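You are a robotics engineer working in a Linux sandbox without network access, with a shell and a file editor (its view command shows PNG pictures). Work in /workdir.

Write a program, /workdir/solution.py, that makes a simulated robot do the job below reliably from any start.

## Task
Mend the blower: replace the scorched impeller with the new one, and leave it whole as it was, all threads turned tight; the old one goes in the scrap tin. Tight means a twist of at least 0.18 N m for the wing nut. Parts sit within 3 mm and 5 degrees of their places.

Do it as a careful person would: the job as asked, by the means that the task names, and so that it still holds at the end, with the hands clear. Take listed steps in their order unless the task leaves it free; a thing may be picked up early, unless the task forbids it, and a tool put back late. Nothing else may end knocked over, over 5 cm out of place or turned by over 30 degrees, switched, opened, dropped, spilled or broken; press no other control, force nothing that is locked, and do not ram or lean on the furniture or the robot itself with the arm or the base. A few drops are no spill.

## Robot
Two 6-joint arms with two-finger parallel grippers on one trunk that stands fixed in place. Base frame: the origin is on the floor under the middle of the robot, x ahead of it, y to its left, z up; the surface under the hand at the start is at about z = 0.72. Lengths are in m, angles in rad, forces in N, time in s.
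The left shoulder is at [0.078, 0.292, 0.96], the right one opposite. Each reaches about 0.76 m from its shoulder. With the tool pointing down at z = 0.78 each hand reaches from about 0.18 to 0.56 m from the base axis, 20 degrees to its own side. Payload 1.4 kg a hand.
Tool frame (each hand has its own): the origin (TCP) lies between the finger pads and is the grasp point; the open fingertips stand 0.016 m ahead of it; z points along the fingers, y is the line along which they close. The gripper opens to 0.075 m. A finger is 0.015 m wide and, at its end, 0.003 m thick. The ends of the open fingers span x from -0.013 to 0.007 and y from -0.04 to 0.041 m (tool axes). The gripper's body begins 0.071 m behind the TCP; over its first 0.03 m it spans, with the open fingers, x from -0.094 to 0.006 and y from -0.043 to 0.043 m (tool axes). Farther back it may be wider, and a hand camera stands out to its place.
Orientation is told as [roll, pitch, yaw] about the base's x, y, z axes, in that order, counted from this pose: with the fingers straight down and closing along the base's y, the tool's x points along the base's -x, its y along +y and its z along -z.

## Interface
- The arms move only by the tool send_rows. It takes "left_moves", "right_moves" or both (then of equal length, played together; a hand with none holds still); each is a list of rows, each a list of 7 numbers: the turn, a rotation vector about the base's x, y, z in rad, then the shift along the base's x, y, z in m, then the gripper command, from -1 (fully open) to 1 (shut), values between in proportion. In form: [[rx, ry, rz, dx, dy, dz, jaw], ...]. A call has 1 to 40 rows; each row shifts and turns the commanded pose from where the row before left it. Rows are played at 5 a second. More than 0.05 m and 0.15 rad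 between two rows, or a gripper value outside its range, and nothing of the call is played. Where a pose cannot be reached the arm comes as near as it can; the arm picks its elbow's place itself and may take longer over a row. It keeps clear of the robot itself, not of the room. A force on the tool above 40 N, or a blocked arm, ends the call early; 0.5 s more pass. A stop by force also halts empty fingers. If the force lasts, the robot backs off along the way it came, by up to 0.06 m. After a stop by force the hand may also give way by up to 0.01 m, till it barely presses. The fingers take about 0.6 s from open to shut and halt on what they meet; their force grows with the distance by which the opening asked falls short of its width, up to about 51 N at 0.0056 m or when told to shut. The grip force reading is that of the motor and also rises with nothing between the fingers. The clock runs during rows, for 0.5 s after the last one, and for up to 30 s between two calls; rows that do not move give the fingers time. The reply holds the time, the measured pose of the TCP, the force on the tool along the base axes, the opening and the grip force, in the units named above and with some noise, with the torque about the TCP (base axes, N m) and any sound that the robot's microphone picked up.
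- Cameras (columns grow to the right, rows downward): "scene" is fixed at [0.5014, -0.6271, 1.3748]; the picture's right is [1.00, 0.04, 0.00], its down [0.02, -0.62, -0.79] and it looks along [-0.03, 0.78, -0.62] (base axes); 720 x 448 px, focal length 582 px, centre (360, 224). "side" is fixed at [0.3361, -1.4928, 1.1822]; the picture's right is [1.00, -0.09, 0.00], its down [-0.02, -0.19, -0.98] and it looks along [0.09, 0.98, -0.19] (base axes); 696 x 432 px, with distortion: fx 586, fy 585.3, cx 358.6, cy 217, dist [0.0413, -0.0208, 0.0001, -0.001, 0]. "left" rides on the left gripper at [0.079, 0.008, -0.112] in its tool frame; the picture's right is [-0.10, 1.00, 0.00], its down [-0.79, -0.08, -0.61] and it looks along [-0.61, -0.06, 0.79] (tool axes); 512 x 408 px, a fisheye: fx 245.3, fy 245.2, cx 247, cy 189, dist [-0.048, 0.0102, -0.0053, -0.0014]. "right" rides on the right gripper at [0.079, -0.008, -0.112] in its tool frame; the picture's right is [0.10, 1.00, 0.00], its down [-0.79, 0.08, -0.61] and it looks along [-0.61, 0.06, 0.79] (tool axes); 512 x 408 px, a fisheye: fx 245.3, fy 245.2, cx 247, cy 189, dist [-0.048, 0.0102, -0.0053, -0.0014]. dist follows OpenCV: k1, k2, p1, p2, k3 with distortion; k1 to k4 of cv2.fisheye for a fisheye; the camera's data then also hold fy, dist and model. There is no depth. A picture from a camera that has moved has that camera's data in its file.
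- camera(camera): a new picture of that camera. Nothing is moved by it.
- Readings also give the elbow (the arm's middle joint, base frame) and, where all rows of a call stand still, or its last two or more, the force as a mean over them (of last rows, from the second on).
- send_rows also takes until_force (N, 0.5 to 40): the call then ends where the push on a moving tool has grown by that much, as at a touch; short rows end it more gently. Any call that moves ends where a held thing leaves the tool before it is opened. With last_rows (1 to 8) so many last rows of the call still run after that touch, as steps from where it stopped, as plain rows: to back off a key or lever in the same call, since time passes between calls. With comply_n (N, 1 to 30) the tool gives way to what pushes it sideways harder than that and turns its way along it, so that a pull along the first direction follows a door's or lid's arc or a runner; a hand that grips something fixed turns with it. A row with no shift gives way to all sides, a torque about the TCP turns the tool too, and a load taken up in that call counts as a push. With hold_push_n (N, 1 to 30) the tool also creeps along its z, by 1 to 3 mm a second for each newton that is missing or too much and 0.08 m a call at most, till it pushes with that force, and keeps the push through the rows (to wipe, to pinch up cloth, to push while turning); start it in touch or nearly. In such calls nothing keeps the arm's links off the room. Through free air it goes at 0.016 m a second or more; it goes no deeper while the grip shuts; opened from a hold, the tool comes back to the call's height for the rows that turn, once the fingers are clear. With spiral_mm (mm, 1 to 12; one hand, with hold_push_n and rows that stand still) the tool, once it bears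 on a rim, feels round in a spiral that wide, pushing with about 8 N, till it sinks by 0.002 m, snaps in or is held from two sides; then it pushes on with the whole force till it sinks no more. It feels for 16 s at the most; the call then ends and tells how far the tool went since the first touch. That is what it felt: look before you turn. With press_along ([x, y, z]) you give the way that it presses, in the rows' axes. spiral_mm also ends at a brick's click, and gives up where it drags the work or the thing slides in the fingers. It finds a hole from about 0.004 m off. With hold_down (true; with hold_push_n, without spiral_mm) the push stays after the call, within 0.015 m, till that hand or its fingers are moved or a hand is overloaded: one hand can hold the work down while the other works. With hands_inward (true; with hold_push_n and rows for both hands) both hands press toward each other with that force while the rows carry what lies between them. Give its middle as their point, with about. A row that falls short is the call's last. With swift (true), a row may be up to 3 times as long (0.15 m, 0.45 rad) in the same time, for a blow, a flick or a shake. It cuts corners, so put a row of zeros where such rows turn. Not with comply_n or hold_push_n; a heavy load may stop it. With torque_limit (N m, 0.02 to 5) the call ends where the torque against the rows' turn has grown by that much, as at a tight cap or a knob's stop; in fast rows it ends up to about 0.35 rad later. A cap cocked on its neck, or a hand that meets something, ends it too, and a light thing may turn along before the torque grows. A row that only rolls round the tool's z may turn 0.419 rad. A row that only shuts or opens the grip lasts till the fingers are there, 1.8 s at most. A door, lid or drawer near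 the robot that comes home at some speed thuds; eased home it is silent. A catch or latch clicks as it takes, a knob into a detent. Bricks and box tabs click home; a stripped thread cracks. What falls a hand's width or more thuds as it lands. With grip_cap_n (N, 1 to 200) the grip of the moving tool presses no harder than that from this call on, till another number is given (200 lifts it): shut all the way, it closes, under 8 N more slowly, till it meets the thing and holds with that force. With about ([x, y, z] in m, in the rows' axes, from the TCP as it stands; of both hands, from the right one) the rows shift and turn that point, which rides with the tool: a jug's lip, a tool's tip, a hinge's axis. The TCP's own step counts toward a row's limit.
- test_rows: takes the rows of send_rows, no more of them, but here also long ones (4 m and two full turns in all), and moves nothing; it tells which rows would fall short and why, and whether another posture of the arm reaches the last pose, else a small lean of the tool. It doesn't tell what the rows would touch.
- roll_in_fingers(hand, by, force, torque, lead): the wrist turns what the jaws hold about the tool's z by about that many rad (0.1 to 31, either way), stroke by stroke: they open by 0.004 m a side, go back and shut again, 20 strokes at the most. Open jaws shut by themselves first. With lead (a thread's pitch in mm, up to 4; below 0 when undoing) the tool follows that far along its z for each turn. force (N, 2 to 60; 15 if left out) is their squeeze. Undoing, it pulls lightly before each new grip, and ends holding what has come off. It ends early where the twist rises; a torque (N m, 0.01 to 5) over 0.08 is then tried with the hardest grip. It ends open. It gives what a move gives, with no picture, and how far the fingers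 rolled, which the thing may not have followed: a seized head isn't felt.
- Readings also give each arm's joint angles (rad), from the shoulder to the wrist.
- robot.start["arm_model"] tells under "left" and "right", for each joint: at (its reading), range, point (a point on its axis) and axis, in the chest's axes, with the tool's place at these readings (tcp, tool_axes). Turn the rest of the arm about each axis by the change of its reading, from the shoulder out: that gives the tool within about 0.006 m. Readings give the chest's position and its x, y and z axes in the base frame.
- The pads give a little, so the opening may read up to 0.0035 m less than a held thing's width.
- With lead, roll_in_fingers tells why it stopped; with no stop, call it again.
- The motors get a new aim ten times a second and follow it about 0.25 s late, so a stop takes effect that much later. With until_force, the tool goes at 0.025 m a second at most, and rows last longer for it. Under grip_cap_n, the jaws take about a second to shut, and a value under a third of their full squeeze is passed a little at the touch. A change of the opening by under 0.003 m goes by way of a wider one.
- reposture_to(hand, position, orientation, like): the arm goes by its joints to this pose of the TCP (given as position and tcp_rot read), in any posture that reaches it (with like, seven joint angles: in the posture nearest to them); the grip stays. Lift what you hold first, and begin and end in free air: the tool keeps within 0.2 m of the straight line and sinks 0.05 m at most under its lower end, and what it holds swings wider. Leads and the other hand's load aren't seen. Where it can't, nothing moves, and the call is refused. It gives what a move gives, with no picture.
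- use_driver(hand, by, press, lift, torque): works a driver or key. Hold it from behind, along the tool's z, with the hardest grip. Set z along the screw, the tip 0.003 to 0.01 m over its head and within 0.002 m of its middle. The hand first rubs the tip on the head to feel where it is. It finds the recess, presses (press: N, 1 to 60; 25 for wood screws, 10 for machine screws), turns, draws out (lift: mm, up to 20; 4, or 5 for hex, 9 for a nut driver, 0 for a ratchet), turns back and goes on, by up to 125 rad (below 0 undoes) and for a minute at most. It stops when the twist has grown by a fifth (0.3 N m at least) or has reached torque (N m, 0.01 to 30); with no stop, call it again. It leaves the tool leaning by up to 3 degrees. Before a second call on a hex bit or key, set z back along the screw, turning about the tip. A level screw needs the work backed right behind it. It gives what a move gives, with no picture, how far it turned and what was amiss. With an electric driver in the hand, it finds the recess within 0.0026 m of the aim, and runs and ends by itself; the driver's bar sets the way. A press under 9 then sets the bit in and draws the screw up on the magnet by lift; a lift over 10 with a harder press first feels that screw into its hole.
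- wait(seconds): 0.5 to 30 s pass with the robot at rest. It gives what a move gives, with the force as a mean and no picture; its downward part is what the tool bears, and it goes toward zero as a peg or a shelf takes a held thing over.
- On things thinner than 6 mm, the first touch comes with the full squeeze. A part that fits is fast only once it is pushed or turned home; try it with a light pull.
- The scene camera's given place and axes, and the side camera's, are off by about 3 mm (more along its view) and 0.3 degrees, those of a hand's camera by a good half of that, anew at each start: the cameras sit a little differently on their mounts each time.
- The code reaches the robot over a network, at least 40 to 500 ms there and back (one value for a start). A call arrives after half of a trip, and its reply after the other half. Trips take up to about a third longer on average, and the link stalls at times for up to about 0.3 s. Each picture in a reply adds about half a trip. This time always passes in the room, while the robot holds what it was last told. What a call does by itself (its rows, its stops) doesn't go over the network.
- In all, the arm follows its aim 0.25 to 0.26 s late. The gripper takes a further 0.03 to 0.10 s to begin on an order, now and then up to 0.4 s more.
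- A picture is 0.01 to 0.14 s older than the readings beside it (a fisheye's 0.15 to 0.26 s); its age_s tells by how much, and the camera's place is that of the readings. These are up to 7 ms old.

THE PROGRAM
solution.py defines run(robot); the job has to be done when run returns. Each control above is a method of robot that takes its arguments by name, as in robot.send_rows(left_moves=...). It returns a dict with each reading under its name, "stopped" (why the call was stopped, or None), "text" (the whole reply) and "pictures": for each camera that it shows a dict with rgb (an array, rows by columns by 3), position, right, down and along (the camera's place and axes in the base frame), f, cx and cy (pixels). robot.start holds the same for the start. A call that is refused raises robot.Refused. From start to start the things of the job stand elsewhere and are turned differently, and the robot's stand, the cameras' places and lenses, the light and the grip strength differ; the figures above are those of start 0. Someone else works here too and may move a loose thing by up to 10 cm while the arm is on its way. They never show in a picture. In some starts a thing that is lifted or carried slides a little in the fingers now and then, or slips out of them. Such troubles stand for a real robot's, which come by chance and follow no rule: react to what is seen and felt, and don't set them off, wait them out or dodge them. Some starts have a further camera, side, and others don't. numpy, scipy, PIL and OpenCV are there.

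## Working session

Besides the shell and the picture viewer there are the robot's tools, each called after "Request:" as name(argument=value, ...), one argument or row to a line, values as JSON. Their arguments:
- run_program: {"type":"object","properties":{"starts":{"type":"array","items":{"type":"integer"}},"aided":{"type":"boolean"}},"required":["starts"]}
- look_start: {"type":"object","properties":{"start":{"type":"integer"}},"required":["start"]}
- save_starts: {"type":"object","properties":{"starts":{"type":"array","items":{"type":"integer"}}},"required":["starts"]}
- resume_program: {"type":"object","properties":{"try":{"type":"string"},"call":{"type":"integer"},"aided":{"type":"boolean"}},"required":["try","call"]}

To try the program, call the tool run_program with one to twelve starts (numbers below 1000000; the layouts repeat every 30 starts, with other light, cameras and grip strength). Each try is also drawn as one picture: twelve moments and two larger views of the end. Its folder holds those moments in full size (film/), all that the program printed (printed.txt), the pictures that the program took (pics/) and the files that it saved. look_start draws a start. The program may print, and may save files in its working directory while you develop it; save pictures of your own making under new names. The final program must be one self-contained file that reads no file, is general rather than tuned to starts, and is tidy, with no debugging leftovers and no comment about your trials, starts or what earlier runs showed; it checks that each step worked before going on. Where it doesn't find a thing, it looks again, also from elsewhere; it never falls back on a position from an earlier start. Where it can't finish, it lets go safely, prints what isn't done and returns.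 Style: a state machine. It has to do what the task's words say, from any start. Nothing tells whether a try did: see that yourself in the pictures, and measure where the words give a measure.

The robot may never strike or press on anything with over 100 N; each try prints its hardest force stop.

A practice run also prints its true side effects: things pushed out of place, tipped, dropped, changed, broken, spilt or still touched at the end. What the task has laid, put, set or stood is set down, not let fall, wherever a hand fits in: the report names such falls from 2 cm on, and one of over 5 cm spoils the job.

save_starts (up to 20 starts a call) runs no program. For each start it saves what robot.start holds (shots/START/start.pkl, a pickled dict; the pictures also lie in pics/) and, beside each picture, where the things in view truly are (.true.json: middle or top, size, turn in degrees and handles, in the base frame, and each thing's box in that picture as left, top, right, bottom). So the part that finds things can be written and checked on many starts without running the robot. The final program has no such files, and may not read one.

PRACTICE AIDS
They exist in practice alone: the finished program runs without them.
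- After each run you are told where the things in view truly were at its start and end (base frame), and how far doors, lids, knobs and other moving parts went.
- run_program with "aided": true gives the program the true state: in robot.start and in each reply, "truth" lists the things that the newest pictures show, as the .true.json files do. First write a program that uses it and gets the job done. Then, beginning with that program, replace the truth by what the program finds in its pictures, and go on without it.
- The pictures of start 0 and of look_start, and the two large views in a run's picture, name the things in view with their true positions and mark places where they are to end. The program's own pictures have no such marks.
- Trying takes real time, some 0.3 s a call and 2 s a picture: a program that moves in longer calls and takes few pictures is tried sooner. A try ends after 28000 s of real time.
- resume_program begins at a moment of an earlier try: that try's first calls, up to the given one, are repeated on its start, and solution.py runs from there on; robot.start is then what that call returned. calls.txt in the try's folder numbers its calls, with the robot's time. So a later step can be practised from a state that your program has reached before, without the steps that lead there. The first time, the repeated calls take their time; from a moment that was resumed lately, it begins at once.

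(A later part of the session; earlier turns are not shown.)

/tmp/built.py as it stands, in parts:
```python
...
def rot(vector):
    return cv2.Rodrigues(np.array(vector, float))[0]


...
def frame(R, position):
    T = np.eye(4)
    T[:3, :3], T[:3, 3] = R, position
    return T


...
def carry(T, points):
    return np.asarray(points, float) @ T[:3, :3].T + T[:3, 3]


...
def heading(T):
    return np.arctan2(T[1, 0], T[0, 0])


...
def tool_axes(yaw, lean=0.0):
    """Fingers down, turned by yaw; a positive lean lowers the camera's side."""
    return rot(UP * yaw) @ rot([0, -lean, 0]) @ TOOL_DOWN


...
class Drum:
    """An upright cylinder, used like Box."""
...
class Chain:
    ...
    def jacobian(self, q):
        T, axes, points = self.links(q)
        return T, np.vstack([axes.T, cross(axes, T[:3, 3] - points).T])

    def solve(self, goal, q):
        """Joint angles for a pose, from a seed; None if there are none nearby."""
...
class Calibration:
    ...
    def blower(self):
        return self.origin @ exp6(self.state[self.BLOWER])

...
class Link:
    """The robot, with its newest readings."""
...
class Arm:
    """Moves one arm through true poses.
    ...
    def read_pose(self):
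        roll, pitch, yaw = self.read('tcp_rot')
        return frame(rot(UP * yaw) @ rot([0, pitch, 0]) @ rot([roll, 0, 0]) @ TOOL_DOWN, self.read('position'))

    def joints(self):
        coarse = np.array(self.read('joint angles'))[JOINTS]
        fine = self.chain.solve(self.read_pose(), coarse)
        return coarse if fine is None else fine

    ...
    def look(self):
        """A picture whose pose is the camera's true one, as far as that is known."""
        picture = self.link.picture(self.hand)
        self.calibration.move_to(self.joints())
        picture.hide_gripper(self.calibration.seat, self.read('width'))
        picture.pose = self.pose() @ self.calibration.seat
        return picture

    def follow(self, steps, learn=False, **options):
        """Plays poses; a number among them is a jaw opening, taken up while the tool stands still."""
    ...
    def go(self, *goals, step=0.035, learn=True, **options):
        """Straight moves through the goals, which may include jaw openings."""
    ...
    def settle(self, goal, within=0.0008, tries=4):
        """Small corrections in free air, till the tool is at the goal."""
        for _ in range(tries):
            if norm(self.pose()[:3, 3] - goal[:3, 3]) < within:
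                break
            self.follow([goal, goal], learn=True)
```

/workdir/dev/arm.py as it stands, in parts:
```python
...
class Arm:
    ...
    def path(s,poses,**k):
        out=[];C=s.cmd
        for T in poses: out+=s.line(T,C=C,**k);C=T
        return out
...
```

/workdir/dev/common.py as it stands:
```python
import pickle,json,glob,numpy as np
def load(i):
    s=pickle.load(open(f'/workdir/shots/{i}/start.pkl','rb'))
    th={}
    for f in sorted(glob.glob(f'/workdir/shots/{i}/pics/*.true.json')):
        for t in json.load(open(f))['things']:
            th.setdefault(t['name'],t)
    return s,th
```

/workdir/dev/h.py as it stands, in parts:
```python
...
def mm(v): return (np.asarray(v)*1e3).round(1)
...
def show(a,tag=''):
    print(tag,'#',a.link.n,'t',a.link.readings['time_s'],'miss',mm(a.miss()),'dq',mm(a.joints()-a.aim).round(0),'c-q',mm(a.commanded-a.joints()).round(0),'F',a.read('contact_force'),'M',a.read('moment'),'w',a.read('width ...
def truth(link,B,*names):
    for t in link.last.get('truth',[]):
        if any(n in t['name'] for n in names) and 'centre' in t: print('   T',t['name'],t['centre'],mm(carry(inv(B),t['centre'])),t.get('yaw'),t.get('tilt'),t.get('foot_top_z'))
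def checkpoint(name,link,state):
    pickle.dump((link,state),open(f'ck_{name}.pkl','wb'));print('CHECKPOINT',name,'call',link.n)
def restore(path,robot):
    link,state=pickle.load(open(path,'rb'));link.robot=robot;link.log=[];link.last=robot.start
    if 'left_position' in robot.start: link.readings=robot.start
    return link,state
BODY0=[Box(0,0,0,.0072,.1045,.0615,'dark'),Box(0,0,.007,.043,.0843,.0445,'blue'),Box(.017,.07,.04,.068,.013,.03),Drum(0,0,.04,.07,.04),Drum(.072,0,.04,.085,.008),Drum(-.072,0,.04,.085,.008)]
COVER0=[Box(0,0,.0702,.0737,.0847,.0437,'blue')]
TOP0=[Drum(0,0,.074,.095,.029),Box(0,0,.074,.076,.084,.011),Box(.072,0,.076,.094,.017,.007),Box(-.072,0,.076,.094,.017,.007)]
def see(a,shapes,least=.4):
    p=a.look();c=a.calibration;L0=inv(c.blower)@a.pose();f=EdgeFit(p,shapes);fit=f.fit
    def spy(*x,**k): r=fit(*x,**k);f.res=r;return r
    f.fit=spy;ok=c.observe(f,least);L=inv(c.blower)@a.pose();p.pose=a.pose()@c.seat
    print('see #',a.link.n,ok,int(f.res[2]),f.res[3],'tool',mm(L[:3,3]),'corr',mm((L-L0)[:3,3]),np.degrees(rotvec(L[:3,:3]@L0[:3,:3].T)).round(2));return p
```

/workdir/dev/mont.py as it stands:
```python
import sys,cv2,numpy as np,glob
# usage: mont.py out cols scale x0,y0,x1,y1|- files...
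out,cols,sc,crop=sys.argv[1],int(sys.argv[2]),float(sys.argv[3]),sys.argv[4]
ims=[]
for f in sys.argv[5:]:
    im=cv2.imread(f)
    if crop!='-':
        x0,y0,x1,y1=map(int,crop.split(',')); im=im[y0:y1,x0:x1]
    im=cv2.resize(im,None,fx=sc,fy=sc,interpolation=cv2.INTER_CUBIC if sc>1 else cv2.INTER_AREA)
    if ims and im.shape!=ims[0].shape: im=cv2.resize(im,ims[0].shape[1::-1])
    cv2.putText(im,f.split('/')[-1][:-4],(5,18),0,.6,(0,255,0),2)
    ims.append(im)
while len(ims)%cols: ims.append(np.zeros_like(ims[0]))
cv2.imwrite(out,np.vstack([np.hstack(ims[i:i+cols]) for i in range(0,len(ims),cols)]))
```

```bash
cd /workdir; cat > dev/drift.py <<'E'
from h import *
from common import load
d,si=sys.argv[1],int(sys.argv[2])
log=pickle.load(open(d+'/log.pkl','rb'));s,_=load(si)
class R: start=s
l=Link(R);a=Arm(l,'left');C=a.read_pose();D=[]
for i,(n,k,r) in enumerate(log):
    if 'left_moves' in k:
        for row in k['left_moves']: C=frame(rot(row[:3])@C[:3,:3],C[:3,3]+row[3:6])
        l.readings=r;q=a.joints();c=a.chain.solve(C,q);J=a.chain.jacobian(q)[1]
        tau=J.T@np.r_[r['left_moment'],r['left_contact_force']];D.append((i+1,c-q,tau,q,J))
cq=np.array([x[1] for x in D]);tau=np.array([x[2] for x in D])
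dc,dt=np.diff(cq,axis=0),np.diff(tau,axis=0)
kp=-(dc*dt).sum(0)/(dc*dc).sum(0);print('kp',kp)
for x in D:
    res=x[1]+x[2]/kp;print(x[0],mm(x[1]).round(0),mm(res).round(0),mm(x[4]@res).round(0),x[3].round(1))
E
cd dev; python3 drift.py ../runs/009_start8 8
```

```text
kp [16.2778 52.2121 63.3832  7.1311  2.0182 11.7973]
2 [ 6. 15. -1. -1.  1. -4.] [-4.  5. -7. -0. 23.  1.] [ 15. -16.  12.   5.   3.   0.] [0.7 0.3 1.8 0.8 1.6 0. ]
4 [  2.  15. -12.   9.   4.   7.] [ -9.  19.   1. 100.  15.  -3.] [ 92.  80.   7. -16.  22.  -8.] [0.7 0.4 1.7 0.9 1.8 1.2]
6 [ -5.  14. -14.  10.  -7. -10.] [ -5.  31.   8. 118. -16.   8.] [ 88. 135.  12. -28.  21. -13.] [ 0.7  0.4  1.7  0.9  1.3 -1.2]
8 [-7. -4.  3. -3.  0.  1.] [  5.  -3.  -7. -79. -46.  -2.] [-88. -44. -21.  12. -20.   5.] [ 0.7  0.1  2.2  0.6  1.5 -0.3]
10 [-3. 17.  2. -6. -6.  4.] [ 10.   8.  -8. -35. -53.   6.] [-63.   4. -18.   1. -16.   0.] [ 0.6  0.2  2.3  0.4  1.5 -0.3]
12 [ 2. 10. -2. -3. -3.  3.] [-12.   7. -13. -58.  74.   1.] [ 17. -94.  32.  24.   1.   2.] [ 0.7  0.2  2.3  0.4  1.5 -0.3]
13 [ -2.  -4. -11.   5.  -6.  -0.] [ -5.  -9. -29. -96.  17.  -2.] [ -68. -117.    7.   32.  -18.   11.] [ 0.6  0.2  2.3  0.4  1.5 -0.2]
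14 [ 1.  8.  4. -3. -6. -4.] [-14.   2.   4.  20.  50.  -4.] [ 55. -10.  23.   2.  14.  -2.] [ 0.7  0.2  2.3  0.4  1.5 -0.3]
16 [ 0.  2.  1.  3. -3. -3.] [-18. -12. -18. -71.  82. -11.] [   3. -130.   29.   33.   -1.    8.] [ 0.7  0.2  2.3  0.4  1.5 -0.3]
17 [-4. 12. -9. -1. -3. -7.] [  6.   4.  -9.  36. -75.   2.] [-42.  69.  -2. -14.  -9.   2.] [ 0.6  0.3  2.1  0.7  1.3 -1.6]
19 [ 0.  6. -2. -9.  1. -3.] [  23.    3.   -6.  -21. -119.   -2.] [-111.   49.  -20.  -10.  -26.    1.] [ 0.6  0.3  2.1  0.7  1.3 -1.6]
20 [ -3.  14. -10.  -1.  -1.  -6.] [ 22.  18.   6.  96. -82.   5.] [  5. 147. -15. -36.   0.  -5.] [ 0.6  0.3  2.1  0.7  1.3 -1.6]
21 [-4.  9. -4. -8. -1. -8.] [ 5.  8. -6. -7.  1. -7.] [ -4.  -7. -11.   2.  -3.  -1.] [ 0.6  0.3  2.1  0.7  1.3 -1.6]
22 [ -7.  12. -11.   1.  -3.  -8.] [-2. 15.  2. 85. 10. -1.] [ 68.  76.   0. -18.  16.  -4.] [ 0.6  0.3  2.1  0.7  1.3 -1.6]
24 [ -3.  12. -11.  -0.   1.  -5.] [-8. 15. -2. 49. 36.  0.] [66. 30.  7. -6. 15. -4.] [ 0.6  0.3  2.1  0.7  1.3 -1.6]
25 [ -5.  13. -14.   4.   1.  -8.] [  4.  20.   1.  86. -28.   3.] [ 41. 105.  -0. -24.  10.  -5.] [ 0.6  0.3  2.1  0.7  1.3 -1.6]
26 [ -4.  14. -11.  -1.   3.  -8.] [ 21.  18.  -2.  46. -99.  -5.] [-45. 106. -23. -24. -11.  -4.] [ 0.6  0.3  2.1  0.7  1.3 -1.6]
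27 [ -4.  11. -11.  -0.   1.  -5.] [  9.  13.   2.  84. -48.   4.] [ 19. 109.  -4. -25.   5.  -3.] [ 0.6  0.3  2.1  0.8  1.3 -1.6]
29 [-4. 12. -9. -7.  1.  0.] [-16.  18.  10. 102.  58. -14.] [130.  66.  -0. -15.  32.  -6.] [0.7 0.3 2.1 0.8 1.9 1.6]
30 [ -9. -18. -22.  21.   1.  -8.] [  6.  15. -10. -34. -60.  -6.] [-64.  18. -10.  -0. -16.  -3.] [0.7 0.3 2.1 0.8 1.9 1.6]
31 [ -9.  15. -10.  -1.  -1. -13.] [ -5.  14.  -5.  33.  -1. -11.] [22. 32. -5. -5.  6. -3.] [ 0.6  0.3  2.1  0.8  1.3 -1.6]
32 [-2. 14. -9. -7. -1.  3.] [-15.  20.  17. 157.  73. -24.] [184. 108. -10. -27.  44.  -7.] [0.7 0.3 2.1 0.8 1.9 1.6]
33 [ -4. -16. -22.  19.  -1.   1.] [-4. 19. -4. -9.  2. -3.] [ 6.  4.  1.  2.  0. -5.] [0.7 0.3 2.1 0.8 1.9 1.6]
34 [ -9.  16. -16.   9.  -1. -16.] [  3.  20.  -6.  78. -44.  -8.] [ 17.  98.  -9. -20.   4.  -4.] [ 0.6  0.3  2.1  0.7  1.3 -1.6]
35 [ -4.  13. -10.  -6.  -2.  -4.] [-21.  20.   7.  88.  78. -16.] [136.  42.   3.  -9.  33.  -6.] [0.7 0.3 2.1 0.8 1.9 1.6]
36 [ -8. -18. -22.  19.  -8. -14.] [  6.  10. -20. -95. -59.  -7.] [-111.  -40.  -10.   15.  -28.   -0.] [0.7 0.3 2.1 0.8 1.9 1.6]
37 [ -4.  19. -18.   9.   0. -10.] [-15.  20.  -9.  73.  72.  -2.] [106.  26.  11.  -4.  23.  -4.] [ 0.6  0.3  2.1  0.7  1.3 -1.6]
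38 [-4. 13. -8. -6.  1. -5.] [ 11.  10. -13. -30. -37.  -7.] [-48.   0. -16.   2. -14.  -1.] [0.7 0.3 2.1 0.8 1.9 1.6]
39 [ -6.  -7. -14.  -4.   1. -11.] [  18.    1.   -9.  -10. -116.   -9.] [-99.  62. -22. -12. -23.   1.] [0.7 0.3 2.1 0.8 1.9 1.6]
40 [ -7.  -8. -12.  -5.   0. -10.] [-18.   6.  -5. -24.  50. -10.] [ 25. -48.   6.  14.   6.  -0.] [0.7 0.2 2.  0.9 1.9 1.6]
41 [-13.   4.  -7.  -3. -14. -16.] [-10.   3. -17. -64. -27. -15.] [-65. -48. -12.  16. -14.   5.] [ 0.7  0.1  2.2  0.6  1.6 -0. ]
43 [ -8.  27. -22.   7.  -1.  -1.] [  0.  20. -31. -36. -35.  -3.] [-41. -39. -13.  16.  -9.  -0.] [ 0.2  0.7  1.8  0.3  1.6 -0. ]
45 [ -5.  26. -27.  -3.   1.   2.] [ -2.  33. -12.  80.  -6.   2.] [ 13. 101.   2. -21.   4. -12.] [ 0.2  0.7  1.8  0.3  1.6 -0. ]
46 [ -1.  27. -21.  10.  -2.  -2.] [  4.  20. -11.  92. -28.   1.] [ -8. 105. -11. -23.  -2.  -8.] [ 0.2  0.7  1.8  0.3  1.6 -0. ]
47 [ -7.  35. -27.   0.  -3. -11.] [-22.  29. -13. 113.  50. -11.] [ 74. 117.  26. -24.  23. -12.] [ 0.2  0.7  1.8  0.3  1.6 -0. ]
48 [ -2.  40. -22. -12.  -2.  -3.] [ -6.  22. -17.  80.   4.  -4.] [ 21.  83.   4. -16.   6.  -7.] [ 0.2  0.7  1.8  0.3  1.6 -0. ]
50 [ -2.  41. -22. -13.  -2.  -3.] [  0.  47. -19.  -1.  10.  -2.] [ 15.  24.   1.  -2.   2. -14.] [ 0.2  0.7  1.8  0.3  1.6 -0. ]
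52 [ -4.   1. -31.  15.  -3.  -6.] [-16.  15. -20.  46.  15.  -5.] [23. 37. 15. -4. 10. -2.] [ 0.2  0.7  1.8  0.4  1.6 -0. ]
54 [ -2.   7. -36.  13.  -9. -10.] [-31.  23. -26.  25.  82. -11.] [85.  6. 44.  5. 26. -3.] [ 0.2  0.5  1.7  0.7  1.6 -0. ]
55 [ -5.  24. -27.  10. -10. -17.] [-14.  26. -11. 141.   2. -14.] [109. 111.   1. -20.  28. -12.] [ 0.7  0.6  1.5  0.8  1.5 -0.2]
57 [ -6.  27. -15.   4.  -6. -10.] [ 15.  14. -24. -19. -81.  -6.] [-76.  29. -43.  -5. -22.   1.] [ 0.7  0.7  1.6  0.6  1.5 -0.2]
59 [ -4.  26. -19.  10.   2. -11.] [ -4.  23. -23.  -8. -10.  -7.] [-12.  -1.  -5.   5.  -4.  -4.] [ 0.7  0.7  1.6  0.6  1.5 -0.2]
60 [ -5.  25. -29.  13.  -1. -10.] [  4.  28. -18.  83. -40.  -4.] [ 34.  93. -18. -18.   6.  -9.] [ 0.7  0.7  1.6  0.6  1.5 -0.2]
61 [ -7.   7. -24.   4.  -5.  -4.] [-10.  21. -11.  61.  24.  -5.] [66. 36. 12. -5. 16. -8.] [ 0.7  0.7  1.6  0.6  1.5 -0.2]
63 [ -8.   7. -23.   6.  -5.  -9.] [ -8.  15. -14.  48.  15.  -9.] [45. 24.  4. -2. 11. -4.] [ 0.7  0.7  1.6  0.6  1.5 -0.2]
64 [ -5.  21. -23.   9.  -2. -10.] [  9.  31. -10.  84. -40.  -2.] [ 38. 105. -10. -24.   6. -10.] [ 0.7  0.8  1.4  1.   1.3 -1.6]
66 [ -6.  22. -22.   3.  -3. -12.] [-17.  12. -30. -22.  14. -14.] [-18. -42.   4.  17.  -2.   2.] [ 0.7  0.8  1.4  1.   1.3 -1.6]
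67 [ -4.  24. -31.  11.  -1.  -6.] [ 11.  30. -21.  78. -24.   3.] [ 39.  83.  -8. -18.   4.  -7.] [ 0.7  0.8  1.4  1.   1.3 -1.6]
68 [ -6.  25. -26.   4.  -1.  -8.] [ -9.  23. -18.  83.  14.   3.] [69. 59. 12. -9. 16. -6.] [ 0.7  0.8  1.4  1.   1.3 -1.6]
69 [ -5.  27. -28.   5.  -1.  -8.] [-17.  25. -22.  58.  44.   0.] [73. 18. 16.  2. 18. -6.] [ 0.7  0.8  1.4  1.   1.3 -1.6]
71 [ -6.  27. -31.  10.  -2.  -6.] [ -9.  16. -38.  -2.  20.  -8.] [ -2. -32.   0.  13.  -2.   2.] [ 0.7  0.8  1.4  1.   1.3 -1.6]
72 [ -6.  28. -36.  14.  -1.  -5.] [  1.  19. -37.  42. -13.  -2.] [ 6. 26. -2. -2. -1.  1.] [ 0.7  0.8  1.4  1.   1.3 -1.6]
73 [ -5.  28. -32.  11.   1.  -9.] [-19.  19. -34.  33.  44.  -8.] [ 44. -17.  11.  11.  12.  -0.] [ 0.7  0.8  1.4  1.   1.3 -1.6]
74 [ -5.  31. -40.  19.  -1.  -9.] [ 10.  24. -45.   6. -70.  -8.] [-65.  32. -17.  -3. -19.   1.] [ 0.7  0.8  1.4  1.   1.3 -1.6]
76 [ -3.  28. -34.  16.  10.   4.] [  5.  29. -20. 130. -33. -10.] [ 73. 125. -14. -27.  15.  -7.] [0.8 0.8 1.4 1.  1.8 1.6]
77 [ -1.   1. -48.  35.   9.   2.] [ -5.  60.   0. 210.  -1. -23.] [190. 202. -16. -43.  44. -24.] [0.8 0.8 1.4 1.  1.8 1.6]
78 [ -3.  28. -36.  16.  -1.  -8.] [  1.  13. -43.  26.  -3.  -9.] [ -7.  -3. -10.   4.  -5.   5.] [ 0.7  0.8  1.4  1.   1.3 -1.6]
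79 [ -1.  27. -33.  17.  19.   5.] [ -2.  30. -25.  66.  32.  -4.] [72. 30. -2. -5. 13. -6.] [0.8 0.8 1.4 1.  1.8 1.6]
80 [ -2.  -1. -46.  34.  18.  -2.] [-46.  59.  -2. 174. 115. -22.] [247.  93.  22. -10.  64. -23.] [0.8 0.8 1.4 1.  1.8 1.6]
81 [ -2.  32. -39.  17.   1.  -6.] [-28.  17. -43.  43.  71.  -4.] [ 64. -34.  23.  17.  18.   3.] [ 0.7  0.8  1.4  1.   1.3 -1.6]
82 [ -4.  30. -37.  19.   9.   1.] [ 15.  41. -11. 199. -47. -25.] [129. 203. -38. -48.  25. -14.] [0.8 0.8 1.4 1.  1.8 1.6]
83 [ -1.   0. -47.  34.  11.  -1.] [  24.   78.   10.  208. -101.  -24.] [135. 290. -45. -67.  25. -34.] [0.8 0.8 1.4 1.  1.8 1.6]
84 [ -2.  33. -45.  23.  -2.  -4.] [ -5.  43. -26. 148.  72.   9.] [164.  81.  12. -17.  34. -12.] [ 0.7  0.8  1.4  1.   1.3 -1.6]
85 [ -2.  31. -39.  23.  16.   0.] [  6.  29. -40.  18. -26.   1.] [-14.  22.  -4.  -1.  -8.  -3.] [0.8 0.8 1.4 1.  1.8 1.6]
86 [ -1.   4. -34.   6.  10.  -3.] [ -2.  17. -23.  54.  -6.  -9.] [31. 41. -7. -6.  6. -1.] [0.8 0.8 1.3 1.1 1.8 1.6]
87 [  1.   1. -35.   8.  10.  -1.] [  5.  15. -27.  28.  -3.  -2.] [ 9. 14. -7. -2. -2.  0.] [0.8 0.7 1.3 1.2 1.8 1.6]
88 [ -5.   7. -27.   7. -11. -12.] [  -7.   -4.  -50. -140.   -7.  -10.] [-134. -141.   -5.   38.  -32.   19.] [ 0.7  0.6  1.5  0.8  1.6 -0. ]
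90 [  8.  25. -17.   2.  -1.   3.] [ 12.  13. -24.  -9. -17.   5.] [-19. -19. -12.   9.  -8.   0.] [ 0.1  0.6  1.9  0.3  1.6 -0. ]
92 [ 12.  23. -17.   6.   2.  11.] [ 10.  14. -21.   8.   8.  10.] [ 4.  1.  2.  4. -3. -1.] [ 0.1  0.7  1.9  0.3  1.6 -0. ]
93 [ 11.  24. -20.   7.  -4.  10.] [  41.   17.  -22.    6. -110.   14.] [-110.    7.  -58.    2.  -35.   -2.] [ 0.1  0.7  1.9  0.2  1.6 -0. ]
94 [ 11.  31. -20.  -1.  -5.   9.] [  9.  15. -22.  26.   1.   6.] [ 1. 19. -3. -0. -4. -2.] [ 0.1  0.7  1.9  0.2  1.6 -0. ]
95 [ 12.  39. -17. -11.  -4.  10.] [  2.   8. -28.   1.  19.   7.] [ 15. -20.  10.  10.   2.   3.] [ 0.1  0.7  1.9  0.2  1.6 -0. ]
97 [ 14.  41. -19. -10.  -4.  11.] [ 20.  51.  -9.  33. -21.  12.] [-19.  76. -15. -16. -11. -18.] [ 0.1  0.7  1.9  0.2  1.6 -0. ]
99 [ 10.   3. -33.  15.  -3.   9.] [ 11.  14. -29.   2.   6.   6.] [  3. -13.  -4.   8.  -4.   1.] [ 0.1  0.6  1.9  0.4  1.6 -0. ]
101 [ 10.   3. -28.   8.  -4.   9.] [ 28.  11. -24.  14. -36.   9.] [-37.   4. -30.   2. -18.   2.] [ 0.1  0.4  1.8  0.7  1.6 -0. ]
```

```bash
cd /workdir; P=runs/009_start8/pics; python3 dev/mont.py /tmp/m.png 4 5 200,130,300,230 $P/018_left.png $P/023_left.png $P/059_left.png $P/067_left.png $P/069_left.png $P/071_left.png $P/126_left.png $P/128_left.png
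```

```text
(no output)
```

View /tmp/m.png

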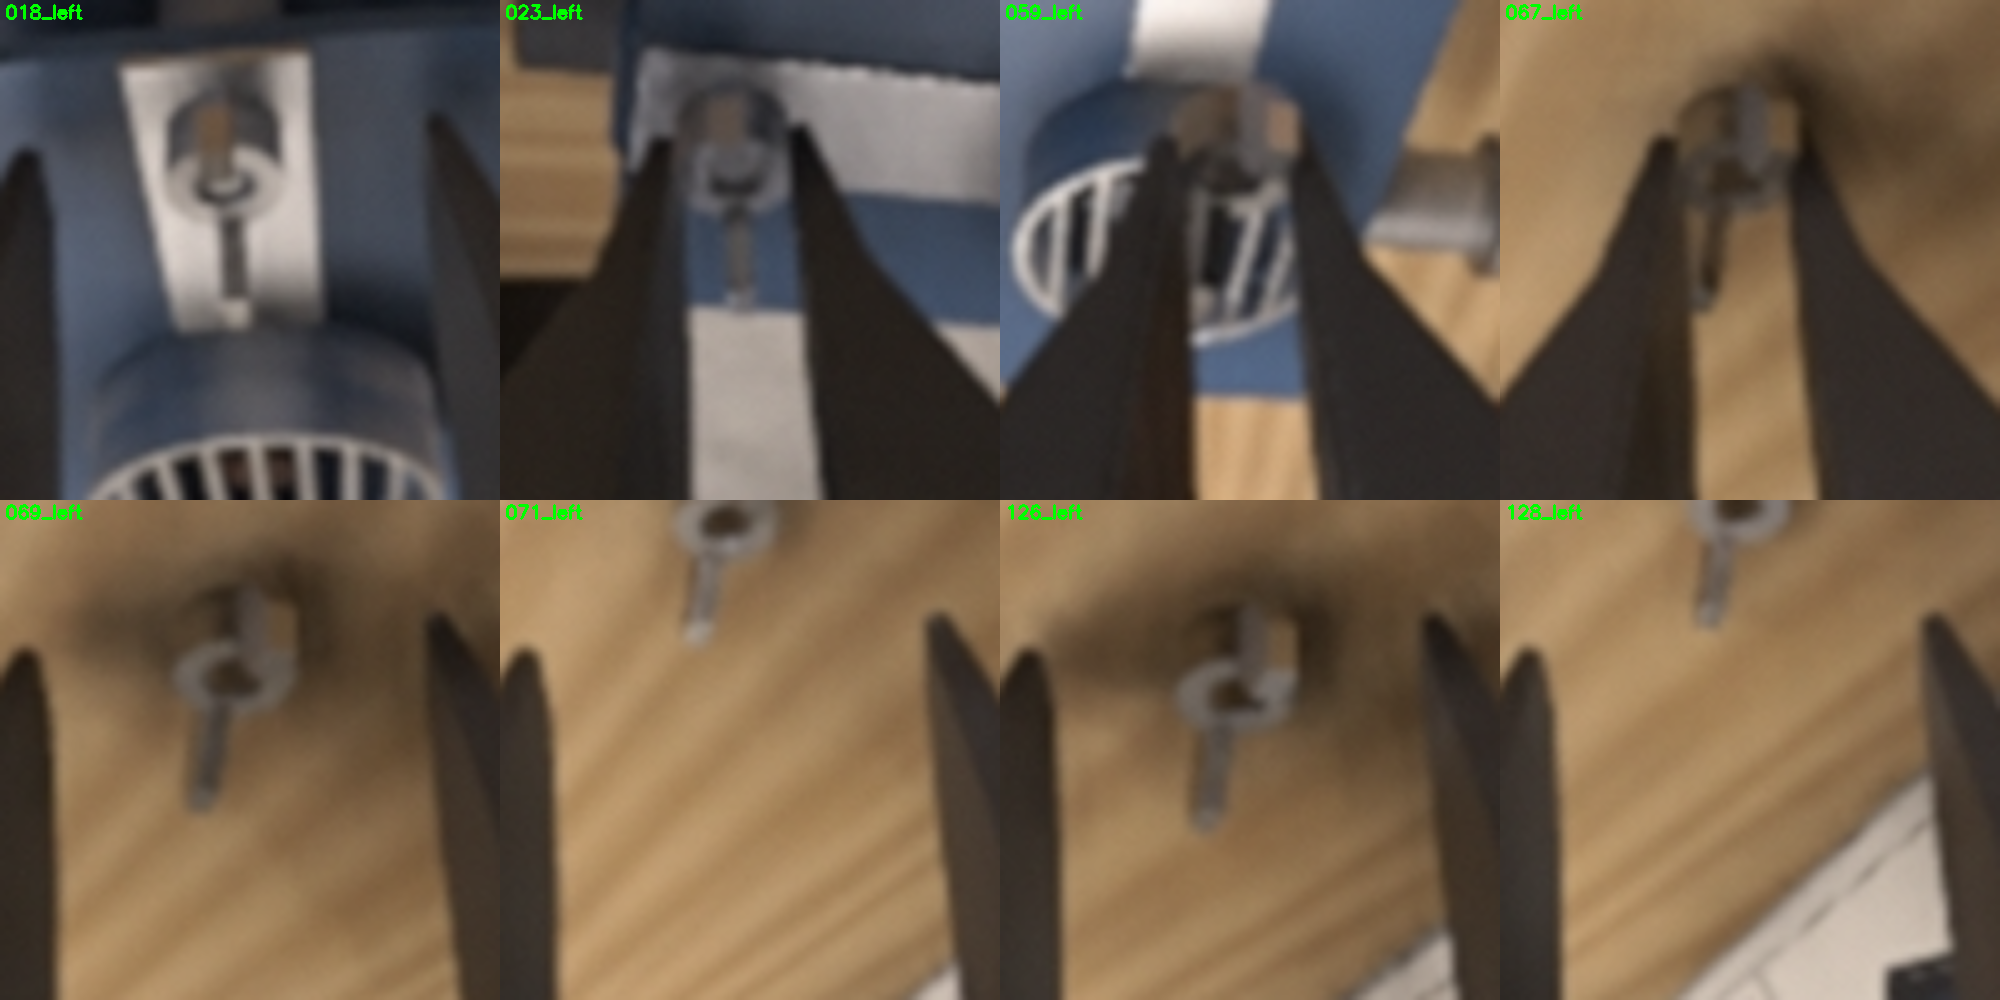

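```bash
cd /workdir; cat >> dev/h.py <<'E'
def P(p,yaw,lean=.3):
    R=tool_axes(yaw,lean);return frame(R,np.array(p)-R@[.0015,0,.016])
def bearing(p): return np.arctan2(p[1]-.3,p[0]-.06)
E
cat > solution.py <<'E'
import sys; sys.path.insert(0,'/workdir/dev')
from h import *
def run(robot):
    sys.stdout=open('out.txt','w',1)
    link,(a,r)=restore('/workdir/runs/009_start8/ck_nuts.pkl',robot);c=a.calibration
    def PB(p,yaw,lean=.2): return P(carry(c.blower,p),yaw,lean)
    by=heading(c.blower);f=bearing(c.blower[:3,3]);y=by+np.pi/2
    def pic(): a.look();print('pic',link.n)
    try:
        S=BODY0+COVER0+TOP0[:2]
        for k in range(2):
            a.go(PB([-.072,0,.15],f,.3),.075);show(a,'near');a.go(PB([-.072,0,.12],f,.3));show(a,'near');print(mm(a.trail).T)
            a.go(P([.45,.27,.85],0));show(a,'far');a.go(P([.45,.27,.82],0));show(a,'far');print(mm(a.trail).T)
        for name,z,spot,S in(('guard',.080,[.27,.49,.72],S),('cover',.077,[.17,.58,.72],BODY0+COVER0+[Drum(0,0,.074,.088,.027)])):
            a.go(PB([0,0,.15],y-1.57),.075);see(a,S)
            a.go(PB([0,0,.12],y),.075);see(a,S);a.go(PB([0,0,z+.002],y),step=.015);see(a,S);a.settle(PB([0,0,z],y));show(a,'at');see(a,S)
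            a.follow([0.],grip_cap_n=25);show(a,'grip');see(a,S)
            for h in(.004,.008,.014,.025,.06): a.go(PB([0,0,z+h],y),learn=h>.02,step=.012);show(a,f'up {h}');pic();truth(link,c.blower,name)
            checkpoint(name+'_up',link,(a,r))
            g=bearing(spot)-np.pi/2;zz=z-(.074 if name=='guard' else .070)
            a.go(P(np.add(spot,[0,0,.15]),g,.2));show(a,'over');a.go(P(np.add(spot,[0,0,zz+.015]),g,.2));show(a,'over');pic()
            for h in(.006,.002,-.002): a.go(P(np.add(spot,[0,0,zz+h]),g,.2),learn=False);show(a,f'down {h}')
            pic();truth(link,c.blower,name);a.follow([.075]);pic();a.go(P(np.add(spot,[0,0,.06]),g,.2));pic();truth(link,c.blower,name);a.go(P(np.add(spot,[0,0,.15]),g,.2));pic()
            print(mm(a.trail).T)
        for k in(-1.57,0):
            a.go(PB([0,0,.15],y+k));see(a,BODY0)
        a.go(PB([0,0,.10],y));see(a,BODY0);truth(link,c.blower,'impeller')
        checkpoint('open',link,(a,r))
    finally: pickle.dump(link.log,open('log.pkl','wb'))
E
```

```text
(no output)
```

Request:
resume_program(
  try="009_start8",
  call=101,
  aided=true,
)

```text
start 8: the program ran to its end; ended at 402 s after 85 calls; force stops 0; side effects: none; picture: runs/010_start8/film.png
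truly, at the start (base frame, m): blower body middle [0.354, 0.069, 0.762], turned -52.0 degrees; blue fan cover middle [0.339, 0.057, 0.799], turned -52.0 degrees; finger guard middle [0.339, 0.057, 0.804], turned -52.0 degrees; impeller middle [0.27, 0.284, 0.747], turned 74.0 degrees; wing nut middle [0.294, 0.114, 0.805], turned -52.0 degrees; wing nut middle [0.383, 0.001, 0.805], turned -52.0 degrees; scorched impeller middle [0.339, 0.057, 0.787], turned -52.0 degrees; scrap tin top [0.657, -0.036, 0.724], turned -68.0 degrees; spares board middle [0.258, 0.308, 0.724], turned -62.0 degrees; leaflet middle [0.602, 0.366, 0.853], turned -37.0 degrees; scrap tin middle [0.657, -0.036, 0.737], turned -68.0 degrees
truly, at the end (base frame, m): blower body middle [0.354, 0.069, 0.762], turned -52.0 degrees; blue fan cover middle [0.167, 0.585, 0.729], turned -111.0 degrees; finger guard middle [0.27, 0.494, 0.73], turned -137.0 degrees; impeller middle [0.27, 0.284, 0.747], turned 74.0 degrees; wing nut middle [0.464, 0.22, 0.729], turned -34.0 degrees; wing nut middle [0.452, 0.278, 0.729], turned -26.0 degrees; scorched impeller middle [0.339, 0.057, 0.787], turned -52.0 degrees; scrap tin top [0.657, -0.036, 0.724], turned -68.0 degrees; spares board middle [0.258, 0.308, 0.724], turned -62.0 degrees; scrap tin middle [0.657, -0.036, 0.737], turned -68.0 degrees; sauce cup middle [0.573, -0.191, 0.632], turned -45.0 degrees; leaflet middle [0.602, 0.366, 0.853], turned -37.0 degrees; mustard cup middle [0.633, -0.131, 0.632], turned -45.0 degrees; sauce board middle [0.633, -0.131, 0.614], turned -45.0 degrees; rub tin middle [0.693, -0.071, 0.629], turned -45.0 degrees
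```

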